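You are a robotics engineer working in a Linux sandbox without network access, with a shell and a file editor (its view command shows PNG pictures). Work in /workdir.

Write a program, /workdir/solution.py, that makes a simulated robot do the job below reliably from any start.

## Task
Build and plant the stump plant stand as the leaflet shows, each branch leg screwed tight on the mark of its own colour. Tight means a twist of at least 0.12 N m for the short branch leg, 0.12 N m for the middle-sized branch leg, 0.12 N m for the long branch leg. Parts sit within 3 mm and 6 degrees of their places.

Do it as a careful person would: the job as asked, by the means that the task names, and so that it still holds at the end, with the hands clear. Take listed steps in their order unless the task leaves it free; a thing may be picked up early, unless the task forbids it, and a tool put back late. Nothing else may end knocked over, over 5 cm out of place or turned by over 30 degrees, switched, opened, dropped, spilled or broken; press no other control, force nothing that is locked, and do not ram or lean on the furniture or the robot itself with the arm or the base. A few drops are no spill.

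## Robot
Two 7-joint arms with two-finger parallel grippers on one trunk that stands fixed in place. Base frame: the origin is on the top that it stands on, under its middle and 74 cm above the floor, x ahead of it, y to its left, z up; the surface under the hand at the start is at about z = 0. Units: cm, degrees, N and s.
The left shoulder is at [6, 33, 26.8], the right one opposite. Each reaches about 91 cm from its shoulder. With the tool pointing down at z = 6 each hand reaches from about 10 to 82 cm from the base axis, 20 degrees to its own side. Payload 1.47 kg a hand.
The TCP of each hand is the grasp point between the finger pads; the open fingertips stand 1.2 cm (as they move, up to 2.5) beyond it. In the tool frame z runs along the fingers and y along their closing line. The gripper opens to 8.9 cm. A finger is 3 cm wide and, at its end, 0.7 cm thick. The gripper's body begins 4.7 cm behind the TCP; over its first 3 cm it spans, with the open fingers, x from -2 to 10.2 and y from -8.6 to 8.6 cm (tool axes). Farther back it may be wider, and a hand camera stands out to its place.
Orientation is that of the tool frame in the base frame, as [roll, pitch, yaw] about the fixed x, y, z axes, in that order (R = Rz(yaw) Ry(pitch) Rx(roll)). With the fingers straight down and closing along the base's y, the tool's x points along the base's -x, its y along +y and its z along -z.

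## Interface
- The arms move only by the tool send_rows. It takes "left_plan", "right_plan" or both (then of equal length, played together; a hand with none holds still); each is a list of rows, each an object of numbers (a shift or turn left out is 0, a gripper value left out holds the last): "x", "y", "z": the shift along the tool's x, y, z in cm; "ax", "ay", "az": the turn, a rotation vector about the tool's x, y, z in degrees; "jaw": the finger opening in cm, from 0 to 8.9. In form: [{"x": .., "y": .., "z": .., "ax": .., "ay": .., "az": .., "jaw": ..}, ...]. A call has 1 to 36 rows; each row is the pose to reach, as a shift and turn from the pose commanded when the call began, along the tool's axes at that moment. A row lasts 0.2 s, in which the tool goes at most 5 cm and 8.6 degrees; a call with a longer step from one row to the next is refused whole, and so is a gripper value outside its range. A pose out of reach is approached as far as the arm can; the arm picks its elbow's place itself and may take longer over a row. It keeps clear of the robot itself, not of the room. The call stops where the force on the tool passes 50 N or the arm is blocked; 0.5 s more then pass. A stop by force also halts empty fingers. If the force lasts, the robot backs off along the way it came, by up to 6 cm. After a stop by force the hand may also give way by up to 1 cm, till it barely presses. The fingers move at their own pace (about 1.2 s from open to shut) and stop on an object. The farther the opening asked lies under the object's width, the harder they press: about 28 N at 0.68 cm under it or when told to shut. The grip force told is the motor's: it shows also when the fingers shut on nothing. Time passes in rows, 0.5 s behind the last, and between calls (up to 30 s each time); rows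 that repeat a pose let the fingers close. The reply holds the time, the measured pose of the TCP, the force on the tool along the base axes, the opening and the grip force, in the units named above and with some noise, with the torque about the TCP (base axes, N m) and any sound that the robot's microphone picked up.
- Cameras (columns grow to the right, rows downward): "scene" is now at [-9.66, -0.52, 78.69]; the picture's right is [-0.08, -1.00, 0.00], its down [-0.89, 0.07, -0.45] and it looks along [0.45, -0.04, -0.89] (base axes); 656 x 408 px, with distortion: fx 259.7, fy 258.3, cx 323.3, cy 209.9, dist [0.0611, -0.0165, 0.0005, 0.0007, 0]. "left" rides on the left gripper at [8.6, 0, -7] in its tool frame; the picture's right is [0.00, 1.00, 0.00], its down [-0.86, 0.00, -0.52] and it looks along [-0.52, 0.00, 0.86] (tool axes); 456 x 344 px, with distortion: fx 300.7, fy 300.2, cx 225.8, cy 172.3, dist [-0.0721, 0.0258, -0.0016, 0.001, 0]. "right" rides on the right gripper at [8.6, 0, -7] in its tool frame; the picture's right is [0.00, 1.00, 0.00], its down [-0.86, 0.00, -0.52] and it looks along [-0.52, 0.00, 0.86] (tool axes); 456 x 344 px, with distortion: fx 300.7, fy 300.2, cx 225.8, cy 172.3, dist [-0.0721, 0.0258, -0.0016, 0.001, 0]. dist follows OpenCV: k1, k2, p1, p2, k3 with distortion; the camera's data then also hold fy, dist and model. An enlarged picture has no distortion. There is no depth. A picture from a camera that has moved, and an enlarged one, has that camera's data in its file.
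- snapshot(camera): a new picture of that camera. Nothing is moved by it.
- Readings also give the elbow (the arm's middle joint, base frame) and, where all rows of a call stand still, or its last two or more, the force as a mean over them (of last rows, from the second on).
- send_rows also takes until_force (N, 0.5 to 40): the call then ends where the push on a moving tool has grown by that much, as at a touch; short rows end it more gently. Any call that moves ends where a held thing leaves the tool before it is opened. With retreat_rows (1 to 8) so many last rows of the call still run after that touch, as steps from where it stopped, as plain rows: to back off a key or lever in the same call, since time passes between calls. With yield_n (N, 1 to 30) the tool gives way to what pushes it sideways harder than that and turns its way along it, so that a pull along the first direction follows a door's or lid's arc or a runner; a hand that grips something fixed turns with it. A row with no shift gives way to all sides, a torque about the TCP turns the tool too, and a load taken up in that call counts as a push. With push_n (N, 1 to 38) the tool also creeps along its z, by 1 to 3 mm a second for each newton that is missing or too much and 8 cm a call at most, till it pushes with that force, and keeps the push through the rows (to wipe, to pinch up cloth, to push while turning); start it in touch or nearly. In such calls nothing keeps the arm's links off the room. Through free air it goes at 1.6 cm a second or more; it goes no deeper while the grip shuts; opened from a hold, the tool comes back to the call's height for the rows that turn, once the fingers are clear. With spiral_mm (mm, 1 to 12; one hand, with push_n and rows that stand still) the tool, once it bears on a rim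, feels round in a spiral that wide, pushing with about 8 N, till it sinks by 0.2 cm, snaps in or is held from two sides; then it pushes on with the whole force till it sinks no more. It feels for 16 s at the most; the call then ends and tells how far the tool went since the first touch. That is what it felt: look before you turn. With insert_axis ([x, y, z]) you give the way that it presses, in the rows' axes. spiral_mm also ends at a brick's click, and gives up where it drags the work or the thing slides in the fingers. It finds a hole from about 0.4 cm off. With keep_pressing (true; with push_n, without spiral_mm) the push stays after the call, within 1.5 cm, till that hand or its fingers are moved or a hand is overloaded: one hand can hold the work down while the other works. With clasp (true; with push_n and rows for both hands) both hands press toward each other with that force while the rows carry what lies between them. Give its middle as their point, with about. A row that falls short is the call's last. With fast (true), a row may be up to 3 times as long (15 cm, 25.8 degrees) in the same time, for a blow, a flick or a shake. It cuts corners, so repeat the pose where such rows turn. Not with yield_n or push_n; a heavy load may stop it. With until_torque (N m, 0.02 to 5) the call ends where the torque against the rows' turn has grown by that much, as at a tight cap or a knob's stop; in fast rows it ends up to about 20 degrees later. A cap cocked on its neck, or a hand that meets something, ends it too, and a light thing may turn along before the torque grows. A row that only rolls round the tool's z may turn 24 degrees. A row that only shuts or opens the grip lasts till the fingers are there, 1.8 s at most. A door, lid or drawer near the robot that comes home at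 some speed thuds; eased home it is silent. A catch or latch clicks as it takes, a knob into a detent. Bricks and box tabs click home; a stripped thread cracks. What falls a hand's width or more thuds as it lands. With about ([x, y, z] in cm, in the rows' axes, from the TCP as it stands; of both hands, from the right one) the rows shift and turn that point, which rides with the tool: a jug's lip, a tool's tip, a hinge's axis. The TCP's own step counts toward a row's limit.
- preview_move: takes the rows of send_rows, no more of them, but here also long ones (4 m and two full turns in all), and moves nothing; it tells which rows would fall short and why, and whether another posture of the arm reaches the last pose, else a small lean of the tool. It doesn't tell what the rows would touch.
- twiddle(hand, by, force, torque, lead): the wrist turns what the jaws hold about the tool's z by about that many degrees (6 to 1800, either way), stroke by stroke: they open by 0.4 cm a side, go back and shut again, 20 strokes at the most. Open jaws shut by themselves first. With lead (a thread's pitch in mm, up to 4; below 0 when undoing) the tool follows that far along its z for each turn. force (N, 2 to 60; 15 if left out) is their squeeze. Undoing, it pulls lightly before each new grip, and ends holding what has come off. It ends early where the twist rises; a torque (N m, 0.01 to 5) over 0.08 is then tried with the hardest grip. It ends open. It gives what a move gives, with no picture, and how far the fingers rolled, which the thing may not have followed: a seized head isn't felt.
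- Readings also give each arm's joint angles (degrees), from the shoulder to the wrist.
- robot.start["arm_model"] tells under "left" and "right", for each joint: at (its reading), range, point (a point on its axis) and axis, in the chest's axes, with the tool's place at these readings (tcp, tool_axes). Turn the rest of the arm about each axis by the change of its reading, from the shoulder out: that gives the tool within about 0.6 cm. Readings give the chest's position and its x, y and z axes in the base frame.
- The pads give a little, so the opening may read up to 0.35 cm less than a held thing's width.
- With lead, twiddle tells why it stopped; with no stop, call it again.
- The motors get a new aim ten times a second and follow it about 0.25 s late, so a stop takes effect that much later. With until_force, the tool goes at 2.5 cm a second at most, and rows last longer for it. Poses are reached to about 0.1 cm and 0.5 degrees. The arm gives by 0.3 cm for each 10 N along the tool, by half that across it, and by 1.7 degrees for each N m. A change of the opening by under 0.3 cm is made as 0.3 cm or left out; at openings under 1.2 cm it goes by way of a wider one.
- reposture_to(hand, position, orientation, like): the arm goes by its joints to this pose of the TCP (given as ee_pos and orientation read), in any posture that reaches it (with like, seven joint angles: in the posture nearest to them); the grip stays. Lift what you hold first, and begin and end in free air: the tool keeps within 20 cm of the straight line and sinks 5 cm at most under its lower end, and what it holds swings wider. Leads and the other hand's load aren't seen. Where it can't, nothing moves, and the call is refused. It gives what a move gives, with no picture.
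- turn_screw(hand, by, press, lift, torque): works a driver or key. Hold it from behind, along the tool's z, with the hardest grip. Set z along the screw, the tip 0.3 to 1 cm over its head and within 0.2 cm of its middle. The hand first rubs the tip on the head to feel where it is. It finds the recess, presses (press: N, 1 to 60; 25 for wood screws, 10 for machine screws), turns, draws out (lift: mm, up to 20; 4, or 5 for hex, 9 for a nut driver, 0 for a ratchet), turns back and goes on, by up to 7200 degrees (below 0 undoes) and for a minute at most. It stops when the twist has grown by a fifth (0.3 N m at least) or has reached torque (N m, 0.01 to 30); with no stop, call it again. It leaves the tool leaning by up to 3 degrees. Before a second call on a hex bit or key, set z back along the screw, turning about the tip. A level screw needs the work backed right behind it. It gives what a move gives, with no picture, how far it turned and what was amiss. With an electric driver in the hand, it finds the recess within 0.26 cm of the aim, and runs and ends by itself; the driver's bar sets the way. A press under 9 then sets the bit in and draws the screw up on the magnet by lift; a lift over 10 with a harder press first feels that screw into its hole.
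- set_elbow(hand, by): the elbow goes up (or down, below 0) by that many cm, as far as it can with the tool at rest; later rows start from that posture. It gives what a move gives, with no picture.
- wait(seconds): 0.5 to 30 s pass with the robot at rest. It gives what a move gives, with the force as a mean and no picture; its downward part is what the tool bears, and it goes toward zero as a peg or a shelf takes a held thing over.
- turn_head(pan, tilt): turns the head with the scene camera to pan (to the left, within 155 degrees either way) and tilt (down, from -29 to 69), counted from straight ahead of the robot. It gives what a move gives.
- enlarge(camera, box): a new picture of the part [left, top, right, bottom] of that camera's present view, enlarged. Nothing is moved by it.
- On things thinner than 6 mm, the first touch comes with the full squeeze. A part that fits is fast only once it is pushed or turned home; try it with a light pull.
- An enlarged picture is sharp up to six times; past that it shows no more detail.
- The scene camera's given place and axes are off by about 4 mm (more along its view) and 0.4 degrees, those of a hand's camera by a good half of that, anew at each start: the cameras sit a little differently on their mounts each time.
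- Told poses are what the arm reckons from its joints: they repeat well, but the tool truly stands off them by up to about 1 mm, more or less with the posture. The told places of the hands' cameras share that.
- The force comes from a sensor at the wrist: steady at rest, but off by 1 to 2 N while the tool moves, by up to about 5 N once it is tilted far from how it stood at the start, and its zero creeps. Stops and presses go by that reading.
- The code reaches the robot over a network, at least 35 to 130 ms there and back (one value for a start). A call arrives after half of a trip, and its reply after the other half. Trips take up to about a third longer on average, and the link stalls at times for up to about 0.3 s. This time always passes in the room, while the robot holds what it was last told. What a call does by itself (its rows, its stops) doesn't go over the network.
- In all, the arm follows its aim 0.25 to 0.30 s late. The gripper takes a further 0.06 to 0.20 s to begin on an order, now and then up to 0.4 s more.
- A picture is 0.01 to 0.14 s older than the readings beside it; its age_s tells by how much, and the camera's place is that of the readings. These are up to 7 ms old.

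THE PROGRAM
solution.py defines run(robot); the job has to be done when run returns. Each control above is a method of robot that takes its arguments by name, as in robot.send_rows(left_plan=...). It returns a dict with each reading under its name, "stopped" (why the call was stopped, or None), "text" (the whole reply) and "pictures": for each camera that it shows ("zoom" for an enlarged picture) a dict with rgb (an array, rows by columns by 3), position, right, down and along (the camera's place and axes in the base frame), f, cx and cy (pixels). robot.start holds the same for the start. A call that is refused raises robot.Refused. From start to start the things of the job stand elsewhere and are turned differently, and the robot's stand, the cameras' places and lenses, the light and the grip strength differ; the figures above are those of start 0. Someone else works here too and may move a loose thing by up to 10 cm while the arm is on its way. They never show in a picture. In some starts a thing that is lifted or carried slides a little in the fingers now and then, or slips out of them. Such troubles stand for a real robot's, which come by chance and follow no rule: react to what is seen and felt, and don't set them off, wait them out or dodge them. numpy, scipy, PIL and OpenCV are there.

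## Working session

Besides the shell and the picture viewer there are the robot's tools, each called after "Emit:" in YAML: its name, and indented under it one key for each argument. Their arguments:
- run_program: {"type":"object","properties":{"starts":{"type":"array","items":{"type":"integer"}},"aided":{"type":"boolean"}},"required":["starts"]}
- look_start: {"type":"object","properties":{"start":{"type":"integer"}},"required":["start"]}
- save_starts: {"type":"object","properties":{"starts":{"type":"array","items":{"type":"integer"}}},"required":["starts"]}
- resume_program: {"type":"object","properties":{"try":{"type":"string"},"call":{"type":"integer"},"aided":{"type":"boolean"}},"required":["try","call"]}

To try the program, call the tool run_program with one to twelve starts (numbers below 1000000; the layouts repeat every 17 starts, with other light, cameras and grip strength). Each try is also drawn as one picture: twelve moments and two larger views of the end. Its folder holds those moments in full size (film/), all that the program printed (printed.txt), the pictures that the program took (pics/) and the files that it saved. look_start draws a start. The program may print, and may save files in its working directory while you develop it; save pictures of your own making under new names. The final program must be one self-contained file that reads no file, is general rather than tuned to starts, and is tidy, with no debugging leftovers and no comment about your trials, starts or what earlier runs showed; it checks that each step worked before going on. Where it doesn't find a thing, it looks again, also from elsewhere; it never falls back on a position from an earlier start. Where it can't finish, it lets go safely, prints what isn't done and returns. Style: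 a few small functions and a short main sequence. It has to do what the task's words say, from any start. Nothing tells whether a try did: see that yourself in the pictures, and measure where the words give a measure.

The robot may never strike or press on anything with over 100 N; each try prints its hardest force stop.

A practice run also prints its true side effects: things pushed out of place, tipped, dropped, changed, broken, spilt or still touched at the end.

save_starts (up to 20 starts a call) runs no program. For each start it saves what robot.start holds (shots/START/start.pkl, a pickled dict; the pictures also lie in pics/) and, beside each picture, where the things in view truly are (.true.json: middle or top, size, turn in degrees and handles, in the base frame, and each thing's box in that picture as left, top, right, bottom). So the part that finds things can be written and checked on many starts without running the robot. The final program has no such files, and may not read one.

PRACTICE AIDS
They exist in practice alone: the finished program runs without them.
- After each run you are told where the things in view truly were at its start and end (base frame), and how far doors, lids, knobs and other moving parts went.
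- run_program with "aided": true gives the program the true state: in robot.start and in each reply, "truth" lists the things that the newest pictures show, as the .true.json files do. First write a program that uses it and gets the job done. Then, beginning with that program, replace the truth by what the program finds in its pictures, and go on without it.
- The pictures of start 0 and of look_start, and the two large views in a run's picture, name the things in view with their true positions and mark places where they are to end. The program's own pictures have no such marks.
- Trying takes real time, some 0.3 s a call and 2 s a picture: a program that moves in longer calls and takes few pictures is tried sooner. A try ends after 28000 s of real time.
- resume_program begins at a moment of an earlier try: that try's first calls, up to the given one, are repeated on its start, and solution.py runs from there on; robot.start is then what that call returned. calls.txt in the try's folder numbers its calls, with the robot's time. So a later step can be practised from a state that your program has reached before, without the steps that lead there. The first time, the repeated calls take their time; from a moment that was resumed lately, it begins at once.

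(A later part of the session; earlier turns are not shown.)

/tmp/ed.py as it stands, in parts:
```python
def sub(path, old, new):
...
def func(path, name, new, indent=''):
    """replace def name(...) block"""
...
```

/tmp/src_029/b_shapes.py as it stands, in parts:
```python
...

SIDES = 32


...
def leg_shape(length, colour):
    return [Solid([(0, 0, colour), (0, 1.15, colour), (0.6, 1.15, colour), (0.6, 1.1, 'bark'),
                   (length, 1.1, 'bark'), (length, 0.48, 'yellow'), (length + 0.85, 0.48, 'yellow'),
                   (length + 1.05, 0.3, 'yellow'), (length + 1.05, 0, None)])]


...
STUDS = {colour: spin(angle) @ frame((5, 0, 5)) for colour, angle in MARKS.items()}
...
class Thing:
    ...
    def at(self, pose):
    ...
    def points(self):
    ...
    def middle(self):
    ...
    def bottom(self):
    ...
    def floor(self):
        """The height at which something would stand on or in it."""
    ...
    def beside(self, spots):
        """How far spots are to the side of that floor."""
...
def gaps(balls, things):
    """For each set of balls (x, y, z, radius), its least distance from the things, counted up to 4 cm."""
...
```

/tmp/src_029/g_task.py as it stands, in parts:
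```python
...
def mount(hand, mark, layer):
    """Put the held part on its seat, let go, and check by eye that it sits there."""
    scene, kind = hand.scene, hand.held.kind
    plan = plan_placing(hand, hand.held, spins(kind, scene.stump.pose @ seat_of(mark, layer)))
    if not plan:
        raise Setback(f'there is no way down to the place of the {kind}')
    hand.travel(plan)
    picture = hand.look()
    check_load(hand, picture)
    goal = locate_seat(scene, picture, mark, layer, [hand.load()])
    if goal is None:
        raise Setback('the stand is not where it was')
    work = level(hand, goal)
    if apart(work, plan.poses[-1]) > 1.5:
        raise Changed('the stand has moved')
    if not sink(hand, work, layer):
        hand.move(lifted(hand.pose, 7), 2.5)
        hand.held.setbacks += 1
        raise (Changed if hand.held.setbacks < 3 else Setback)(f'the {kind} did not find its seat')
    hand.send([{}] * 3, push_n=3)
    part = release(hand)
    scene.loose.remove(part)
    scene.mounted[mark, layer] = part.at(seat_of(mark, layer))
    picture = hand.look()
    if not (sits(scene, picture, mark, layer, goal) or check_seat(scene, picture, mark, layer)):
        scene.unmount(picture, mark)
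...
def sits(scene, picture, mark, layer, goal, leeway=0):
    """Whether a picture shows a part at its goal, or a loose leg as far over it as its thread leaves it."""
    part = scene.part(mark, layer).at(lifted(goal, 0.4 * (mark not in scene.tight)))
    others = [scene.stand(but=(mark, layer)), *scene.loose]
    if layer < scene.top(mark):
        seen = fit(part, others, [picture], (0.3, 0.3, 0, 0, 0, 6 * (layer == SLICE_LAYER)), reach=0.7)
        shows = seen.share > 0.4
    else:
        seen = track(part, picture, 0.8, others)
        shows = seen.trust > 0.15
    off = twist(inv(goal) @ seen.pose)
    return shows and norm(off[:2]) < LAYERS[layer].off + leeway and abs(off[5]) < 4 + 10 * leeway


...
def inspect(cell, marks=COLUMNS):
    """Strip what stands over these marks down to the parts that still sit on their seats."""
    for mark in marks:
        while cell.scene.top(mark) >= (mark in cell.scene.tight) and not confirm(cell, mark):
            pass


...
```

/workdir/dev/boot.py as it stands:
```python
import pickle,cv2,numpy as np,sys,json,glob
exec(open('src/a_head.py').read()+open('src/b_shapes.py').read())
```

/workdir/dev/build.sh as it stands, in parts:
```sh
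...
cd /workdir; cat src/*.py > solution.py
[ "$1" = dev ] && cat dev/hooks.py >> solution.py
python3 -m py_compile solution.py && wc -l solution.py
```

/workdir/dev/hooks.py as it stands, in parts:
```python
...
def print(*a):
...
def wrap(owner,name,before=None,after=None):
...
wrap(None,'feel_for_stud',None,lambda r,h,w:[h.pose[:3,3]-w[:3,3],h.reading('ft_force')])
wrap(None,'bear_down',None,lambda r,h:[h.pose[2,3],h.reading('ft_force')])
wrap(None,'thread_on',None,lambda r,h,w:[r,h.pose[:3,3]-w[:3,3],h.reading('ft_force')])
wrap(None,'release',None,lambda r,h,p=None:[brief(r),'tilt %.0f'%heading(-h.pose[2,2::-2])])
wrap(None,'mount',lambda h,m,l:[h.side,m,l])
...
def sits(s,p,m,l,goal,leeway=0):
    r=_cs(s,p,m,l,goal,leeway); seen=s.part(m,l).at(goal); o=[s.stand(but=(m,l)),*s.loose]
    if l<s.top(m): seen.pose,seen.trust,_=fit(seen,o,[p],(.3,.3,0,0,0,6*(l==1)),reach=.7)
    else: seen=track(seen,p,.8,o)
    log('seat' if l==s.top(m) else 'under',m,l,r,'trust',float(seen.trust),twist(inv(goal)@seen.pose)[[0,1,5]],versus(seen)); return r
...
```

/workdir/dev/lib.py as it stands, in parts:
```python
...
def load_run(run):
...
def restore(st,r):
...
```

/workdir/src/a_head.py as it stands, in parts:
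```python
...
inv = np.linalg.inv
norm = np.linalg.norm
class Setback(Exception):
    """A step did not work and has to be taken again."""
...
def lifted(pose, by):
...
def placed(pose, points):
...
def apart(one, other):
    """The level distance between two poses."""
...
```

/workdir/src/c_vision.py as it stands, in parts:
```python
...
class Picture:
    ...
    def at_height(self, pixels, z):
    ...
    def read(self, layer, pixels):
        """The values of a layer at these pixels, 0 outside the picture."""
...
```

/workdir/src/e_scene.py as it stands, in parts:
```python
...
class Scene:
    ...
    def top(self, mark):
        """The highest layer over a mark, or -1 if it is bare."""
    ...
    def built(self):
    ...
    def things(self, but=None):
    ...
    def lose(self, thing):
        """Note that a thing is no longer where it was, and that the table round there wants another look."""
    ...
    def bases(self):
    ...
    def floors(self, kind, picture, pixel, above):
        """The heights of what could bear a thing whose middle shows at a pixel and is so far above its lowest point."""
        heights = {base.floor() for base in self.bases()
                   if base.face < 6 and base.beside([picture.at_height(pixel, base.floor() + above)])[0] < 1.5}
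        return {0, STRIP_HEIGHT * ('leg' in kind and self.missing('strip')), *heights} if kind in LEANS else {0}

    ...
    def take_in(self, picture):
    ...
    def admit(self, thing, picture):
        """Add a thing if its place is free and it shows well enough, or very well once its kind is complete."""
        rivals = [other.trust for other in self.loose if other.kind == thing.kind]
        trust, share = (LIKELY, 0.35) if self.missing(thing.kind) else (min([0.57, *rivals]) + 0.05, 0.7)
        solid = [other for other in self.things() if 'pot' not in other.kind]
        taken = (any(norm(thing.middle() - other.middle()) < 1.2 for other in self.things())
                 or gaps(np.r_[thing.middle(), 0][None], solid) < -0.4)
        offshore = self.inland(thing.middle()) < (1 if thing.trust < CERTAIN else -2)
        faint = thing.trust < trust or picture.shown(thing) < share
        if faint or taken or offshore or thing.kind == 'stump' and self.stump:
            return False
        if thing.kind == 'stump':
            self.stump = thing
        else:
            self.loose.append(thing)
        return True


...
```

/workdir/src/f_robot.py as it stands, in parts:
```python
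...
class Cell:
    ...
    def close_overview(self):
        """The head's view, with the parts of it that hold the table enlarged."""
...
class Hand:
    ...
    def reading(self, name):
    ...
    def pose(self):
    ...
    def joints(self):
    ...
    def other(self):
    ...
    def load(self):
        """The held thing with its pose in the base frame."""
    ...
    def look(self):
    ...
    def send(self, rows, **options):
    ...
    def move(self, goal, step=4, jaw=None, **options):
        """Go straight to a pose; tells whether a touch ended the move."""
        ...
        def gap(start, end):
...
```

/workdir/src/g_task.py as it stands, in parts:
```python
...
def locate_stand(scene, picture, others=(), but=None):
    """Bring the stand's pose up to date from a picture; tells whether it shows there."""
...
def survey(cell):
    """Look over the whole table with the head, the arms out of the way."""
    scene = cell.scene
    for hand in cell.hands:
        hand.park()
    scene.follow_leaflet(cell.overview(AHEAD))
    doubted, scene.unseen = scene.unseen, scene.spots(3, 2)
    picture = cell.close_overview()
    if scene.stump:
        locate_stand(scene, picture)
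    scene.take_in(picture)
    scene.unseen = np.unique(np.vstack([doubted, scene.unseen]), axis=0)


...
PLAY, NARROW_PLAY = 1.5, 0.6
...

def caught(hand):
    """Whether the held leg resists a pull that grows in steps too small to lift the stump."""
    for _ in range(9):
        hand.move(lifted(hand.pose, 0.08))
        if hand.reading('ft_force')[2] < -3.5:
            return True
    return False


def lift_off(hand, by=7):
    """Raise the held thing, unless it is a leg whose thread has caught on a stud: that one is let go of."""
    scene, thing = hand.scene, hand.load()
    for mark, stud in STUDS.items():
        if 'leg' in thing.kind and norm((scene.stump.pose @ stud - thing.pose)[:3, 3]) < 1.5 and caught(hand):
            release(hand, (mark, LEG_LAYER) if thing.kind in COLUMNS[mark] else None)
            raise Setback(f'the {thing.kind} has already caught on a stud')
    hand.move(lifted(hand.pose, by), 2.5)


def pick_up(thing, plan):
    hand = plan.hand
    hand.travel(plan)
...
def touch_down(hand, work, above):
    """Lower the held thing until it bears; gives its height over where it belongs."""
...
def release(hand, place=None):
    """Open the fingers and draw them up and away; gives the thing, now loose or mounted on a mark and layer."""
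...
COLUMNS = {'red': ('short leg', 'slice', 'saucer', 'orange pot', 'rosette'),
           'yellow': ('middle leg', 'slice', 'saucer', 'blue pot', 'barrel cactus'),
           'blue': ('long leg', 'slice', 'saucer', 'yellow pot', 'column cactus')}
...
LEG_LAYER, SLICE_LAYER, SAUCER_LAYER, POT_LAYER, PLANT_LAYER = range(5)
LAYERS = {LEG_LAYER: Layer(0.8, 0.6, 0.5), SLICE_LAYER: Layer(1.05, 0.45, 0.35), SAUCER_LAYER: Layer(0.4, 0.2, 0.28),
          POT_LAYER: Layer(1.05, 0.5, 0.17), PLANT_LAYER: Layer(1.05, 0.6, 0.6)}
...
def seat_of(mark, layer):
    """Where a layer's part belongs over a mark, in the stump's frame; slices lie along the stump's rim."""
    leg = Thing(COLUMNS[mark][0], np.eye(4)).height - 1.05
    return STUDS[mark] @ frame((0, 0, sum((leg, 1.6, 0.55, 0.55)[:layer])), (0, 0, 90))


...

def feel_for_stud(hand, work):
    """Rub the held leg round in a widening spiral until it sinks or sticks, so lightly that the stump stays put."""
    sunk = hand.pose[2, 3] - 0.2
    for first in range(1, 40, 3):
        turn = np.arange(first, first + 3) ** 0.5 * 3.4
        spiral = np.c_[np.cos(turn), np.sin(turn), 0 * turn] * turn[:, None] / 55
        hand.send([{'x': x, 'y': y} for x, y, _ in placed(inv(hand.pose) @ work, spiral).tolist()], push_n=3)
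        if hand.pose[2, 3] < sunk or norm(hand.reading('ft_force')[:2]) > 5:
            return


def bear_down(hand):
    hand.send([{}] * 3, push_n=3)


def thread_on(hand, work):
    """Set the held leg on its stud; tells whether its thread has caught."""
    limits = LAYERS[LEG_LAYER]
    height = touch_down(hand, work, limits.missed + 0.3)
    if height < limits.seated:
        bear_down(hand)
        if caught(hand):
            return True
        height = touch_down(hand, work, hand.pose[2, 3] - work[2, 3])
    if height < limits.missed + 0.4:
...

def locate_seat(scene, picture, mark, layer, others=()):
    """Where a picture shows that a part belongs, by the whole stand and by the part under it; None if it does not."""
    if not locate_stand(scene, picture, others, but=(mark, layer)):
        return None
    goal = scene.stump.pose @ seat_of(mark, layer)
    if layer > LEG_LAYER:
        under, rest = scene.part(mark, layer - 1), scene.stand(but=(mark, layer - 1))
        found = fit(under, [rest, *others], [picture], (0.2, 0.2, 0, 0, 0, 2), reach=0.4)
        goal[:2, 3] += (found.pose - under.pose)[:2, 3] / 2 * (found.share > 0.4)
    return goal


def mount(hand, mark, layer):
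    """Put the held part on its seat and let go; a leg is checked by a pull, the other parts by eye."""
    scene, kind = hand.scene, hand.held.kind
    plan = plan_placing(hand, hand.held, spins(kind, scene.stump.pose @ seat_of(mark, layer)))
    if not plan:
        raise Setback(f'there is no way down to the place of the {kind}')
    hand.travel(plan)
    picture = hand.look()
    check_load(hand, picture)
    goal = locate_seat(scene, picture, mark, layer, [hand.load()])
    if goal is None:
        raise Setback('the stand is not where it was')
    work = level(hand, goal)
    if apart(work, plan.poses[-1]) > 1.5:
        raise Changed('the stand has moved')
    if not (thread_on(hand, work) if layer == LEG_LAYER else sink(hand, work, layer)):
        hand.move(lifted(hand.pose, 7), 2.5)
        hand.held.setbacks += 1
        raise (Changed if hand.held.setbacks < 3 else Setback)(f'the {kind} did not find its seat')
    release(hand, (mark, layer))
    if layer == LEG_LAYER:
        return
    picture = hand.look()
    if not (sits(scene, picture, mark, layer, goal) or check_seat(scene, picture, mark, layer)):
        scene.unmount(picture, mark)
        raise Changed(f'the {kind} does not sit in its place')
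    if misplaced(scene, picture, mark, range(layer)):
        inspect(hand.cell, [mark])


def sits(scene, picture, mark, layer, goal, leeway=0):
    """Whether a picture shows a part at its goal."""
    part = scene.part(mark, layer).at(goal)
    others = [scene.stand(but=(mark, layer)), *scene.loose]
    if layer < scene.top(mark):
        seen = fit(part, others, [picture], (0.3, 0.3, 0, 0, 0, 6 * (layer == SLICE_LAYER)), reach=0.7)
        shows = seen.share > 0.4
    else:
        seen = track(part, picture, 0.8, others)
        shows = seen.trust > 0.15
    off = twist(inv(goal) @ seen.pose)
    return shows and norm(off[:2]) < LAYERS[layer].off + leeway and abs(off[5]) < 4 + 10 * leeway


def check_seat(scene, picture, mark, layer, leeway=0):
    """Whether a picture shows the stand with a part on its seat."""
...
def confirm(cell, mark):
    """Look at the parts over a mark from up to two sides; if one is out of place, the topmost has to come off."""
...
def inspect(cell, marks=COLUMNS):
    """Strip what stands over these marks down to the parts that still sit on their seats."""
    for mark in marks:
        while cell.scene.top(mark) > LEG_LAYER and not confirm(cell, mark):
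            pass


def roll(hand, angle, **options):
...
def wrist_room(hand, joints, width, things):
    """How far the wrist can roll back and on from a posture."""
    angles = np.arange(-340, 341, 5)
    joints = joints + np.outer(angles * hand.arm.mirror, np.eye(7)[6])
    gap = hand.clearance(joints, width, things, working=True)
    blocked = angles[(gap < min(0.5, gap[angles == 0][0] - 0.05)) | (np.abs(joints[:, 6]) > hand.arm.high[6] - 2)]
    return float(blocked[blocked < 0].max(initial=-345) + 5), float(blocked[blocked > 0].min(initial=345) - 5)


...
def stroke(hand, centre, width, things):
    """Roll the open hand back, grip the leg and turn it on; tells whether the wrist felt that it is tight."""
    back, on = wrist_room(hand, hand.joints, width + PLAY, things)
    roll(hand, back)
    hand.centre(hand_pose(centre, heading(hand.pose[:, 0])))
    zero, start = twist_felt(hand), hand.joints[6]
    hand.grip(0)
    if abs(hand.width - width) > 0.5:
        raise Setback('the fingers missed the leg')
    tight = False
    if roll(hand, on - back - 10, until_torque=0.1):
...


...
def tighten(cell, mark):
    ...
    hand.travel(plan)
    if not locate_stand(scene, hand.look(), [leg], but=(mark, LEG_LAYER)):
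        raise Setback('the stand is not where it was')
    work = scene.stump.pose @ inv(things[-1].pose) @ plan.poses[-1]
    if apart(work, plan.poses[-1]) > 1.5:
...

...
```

```bash
cd /workdir; cp -r src /tmp/src_031; cat > /tmp/e1.py <<'EOF'
exec(open('/tmp/ed.py').read())
G='src/g_task.py'
func(G,'caught','''def caught(hand):
    """Whether the held leg resists a pull that grows in steps too small to lift the stump."""
    limit = min(hand.reading('ft_force')[2], 0) - 3.5
    for _ in range(9):
        hand.move(lifted(hand.pose, 0.08))
        if hand.reading('ft_force')[2] < limit:
            return True
    return False
''','')
func(G,'lift_off','''def lift_off(hand, by=7):
    """Raise the held thing, unless it is a leg that is fast on the stump: that one is let go of."""
    scene, thing = hand.scene, hand.load()
    if 'leg' in thing.kind and apart(thing.pose, scene.stump.pose) < 10 and thing.bottom() < 10 and caught(hand):
        mark = next(mark for mark in COLUMNS if thing.kind in COLUMNS[mark])
        if scene.top(mark) < LEG_LAYER and apart(thing.pose, scene.stump.pose @ STUDS[mark]) < 1.5:
            release(hand, (mark, LEG_LAYER))
        else:
            scene.lose(release(hand))
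        raise Setback(f'the {thing.kind} is fast on the stump')
    hand.move(lifted(hand.pose, by), 2.5)
''','')
s=open(G).read()
a=s.index('def feel_for_stud'); b=s.index('def locate_seat')
s=s[:a]+'''def feel_for_stud(hand, work):
    """Rub the held leg round in a spiral, so lightly that the stump stays put; tells whether it sinks or sticks."""
    sunk = hand.pose[2, 3] - 0.2
    for first in range(1, 40, 3):
        turn = np.arange(first, first + 3) ** 0.5 * 3.4
        spiral = np.c_[np.cos(turn), np.sin(turn), 0 * turn] * turn[:, None] / 55
        hand.send([{'x': x, 'y': y} for x, y, _ in placed(inv(hand.pose) @ work, spiral).tolist()], push_n=3)
        if hand.pose[2, 3] < sunk or norm(hand.reading('ft_force')[:2]) > 5:
            return True
    return False


def sink(hand, work, layer):
    """Lower the held part on to its seat; tells whether it got there. Nothing is rubbed on a slice: it would turn."""
    limits = LAYERS[layer]
    if limits.seated < touch_down(hand, work, limits.missed + 0.3) < limits.missed + 0.4:
        if layer == LEG_LAYER and feel_for_stud(hand, work):
            return True
        if layer == SLICE_LAYER:
            hand.send([{}] * 2, push_n=4, spiral_mm=4)
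    return -0.9 < hand.pose[2, 3] - work[2, 3] < limits.seated


'''+s[b:]
open(G,'w').write(s)
sub(G,'''    """Put the held part on its seat and let go; a leg is checked by a pull, the other parts by eye."""''','''    """Put the held part on its seat, let go, and check by eye that it sits there."""''')
sub(G,'''    if not (thread_on(hand, work) if layer == LEG_LAYER else sink(hand, work, layer)):
        hand.move(lifted(hand.pose, 7), 2.5)
''','''    if not sink(hand, work, layer):
        lift_off(hand)
''')
sub(G,'''    release(hand, (mark, layer))
    if layer == LEG_LAYER:
        return
''','''    hand.send([{}] * 3, push_n=3)
    release(hand, (mark, layer))
''')
sub(G,'''    """Whether a picture shows a part at its goal."""
    part = scene.part(mark, layer).at(goal)
''','''    """Whether a picture shows a part at its goal, or a loose leg as far over it as its thread leaves it."""
    part = scene.part(mark, layer).at(lifted(goal, 0.4 * (mark not in scene.tight)))
''')
sub(G,"while cell.scene.top(mark) > LEG_LAYER and not confirm(cell, mark):","while cell.scene.top(mark) >= (mark in cell.scene.tight) and not confirm(cell, mark):")
sub(G,'''    if not locate_stand(scene, hand.look(), [leg], but=(mark, LEG_LAYER)):
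        raise Setback('the stand is not where it was')
''','''    if not check_seat(scene, hand.look(), mark, LEG_LAYER):
        raise Setback(f'the {leg.kind} does not show on its stud')
''')
sub(G,'''    blocked = angles[(gap < min(0.5, gap[angles == 0][0] - 0.05)) | (np.abs(joints[:, 6]) > hand.arm.high[6] - 2)]
''','''    now = gap[angles == 0][0]
    blocked = angles[(gap < min(0.5, now / 2, now - 0.05)) | (np.abs(joints[:, 6]) > hand.arm.high[6] - 2)]
''')
sub(G,'''    back, on = wrist_room(hand, hand.joints, width + PLAY, things)
    roll(hand, back)
''','''    back, on = wrist_room(hand, hand.joints, width + PLAY, things)
    if on - back < 20:
        raise Setback('the wrist has no room to turn the leg')
    roll(hand, back)
''')
sub(G,'''    picture = cell.close_overview()
    if scene.stump:
        locate_stand(scene, picture)
    scene.take_in(picture)
''','''    picture, known = cell.close_overview(), scene.stump and scene.stump.at(scene.stump.pose)
    if known:
        locate_stand(scene, picture)
    scene.take_in(picture)
    if known and norm(known.points() - scene.stump.points(), axis=1).max() < 2:
        scene.stump.pose = known.pose
''')
sub(G,'''    """Look over the whole table with the head, the arms out of the way."""''','''    """Look over the whole table with the head, the arms out of the way; the hands' view of the stand is the finer."""''')
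E='src/e_scene.py'
sub(E,'''        taken = (any(norm(thing.middle() - other.middle()) < 1.2 for other in self.things())
                 or gaps(np.r_[thing.middle(), 0][None], solid) < -0.4)
''','''        core = placed(thing.pose, np.outer((0.3, 0.5, 0.7) if 'leg' in thing.kind else [0.5], (0, 0, thing.height)))
        taken = (any(norm(thing.middle() - other.middle()) < 1.2 for other in self.things())
                 or gaps(np.pad(core, ((0, 0), (0, 1))), solid) < -0.4)
''')
sub(E,'''        heights = {base.floor() for base in self.bases()
                   if base.face < 6 and base.beside([picture.at_height(pixel, base.floor() + above)])[0] < 1.5}
''','''        bases = [(base, base.floor()) for base in self.bases() if base.face < 6]
        bases += [(base, base.floor() - PEG) for base in self.built() if kind == 'slice' and 'leg' in base.kind]
        heights = {height for base, height in bases if base.beside([picture.at_height(pixel, height + above)])[0] < 1.5}
''')
B='src/b_shapes.py'
sub(B,"SIDES = 32\n","SIDES, PEG = 32, 1.05\n")
sub(B,"(length + 1.05, 0.3, 'yellow'), (length + 1.05, 0, None)","(length + PEG, 0.3, 'yellow'), (length + PEG, 0, None)")
sub(G,"np.eye(4)).height - 1.05","np.eye(4)).height - PEG")
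H='dev/hooks.py'
sub(H,"""wrap(None,'bear_down',None,lambda r,h:[h.pose[2,3],h.reading('ft_force')])
wrap(None,'thread_on',None,lambda r,h,w:[r,h.pose[:3,3]-w[:3,3],h.reading('ft_force')])
""","")
sub(H,"seen=s.part(m,l).at(goal);","seen=s.part(m,l).at(lifted(goal,.4*(m not in s.tight)));")
EOF
python3 /tmp/e1.py; awk 'length>120{print FILENAME": "FNR}' src/*.py; dev/build.sh dev
cat > /tmp/t62.py <<'EOF'
exec(open('/workdir/dev/lib.py').read())
st,L=load_run('031_start62')
for k in (62,63,71,72,75):
    c,P,d=restore(st,L[k]); s=c.scene; s.lost={'slice'}; s.tight={'red','yellow','blue'}
    s.loose=[t for t in s.loose if not (t.kind=='slice' and t.trust<.5)]
    locate_stand(s,P); n=list(s.loose); t=time.time(); s.take_in(P)
    print(k,L[k]['camera'],[(t.kind,round(t.trust,2),t.middle().round(1).tolist()) for t in s.loose if t not in n],round(time.time()-t,1))
EOF
OMP_NUM_THREADS=1 python3 /tmp/t62.py
```

```text
2090 solution.py
62 scene [('slice', np.float64(0.71), [24.7, -22.2, 11.6])] 5.2
63 right [('slice', np.float64(0.54), [24.3, -22.1, 11.6])] 3.9
71 scene [('slice', np.float64(0.7), [24.8, -22.2, 11.6])] 5.2
72 left [('slice', np.float64(0.53), [24.3, -22.3, 11.6])] 4.8
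75 scene [('slice', np.float64(0.76), [27.8, -0.2, 1.0]), ('slice', np.float64(0.71), [24.8, -22.2, 11.6])] 7.3
```

```bash
cd /workdir; (OMP_NUM_THREADS=1 timeout 500 python3 dev/fake.py 2 2>&1 | tail -4 | cut -c1-200) & (OMP_NUM_THREADS=1 timeout 500 python3 dev/fake.py 10 2>&1 | tail -4 | cut -c1-200); wait
```

```text
== 10
847 The stand is built and planted.
real 100 cpu 99
hits []
== 2
841 The stand is built and planted.
real 134 cpu 132
hits []
```

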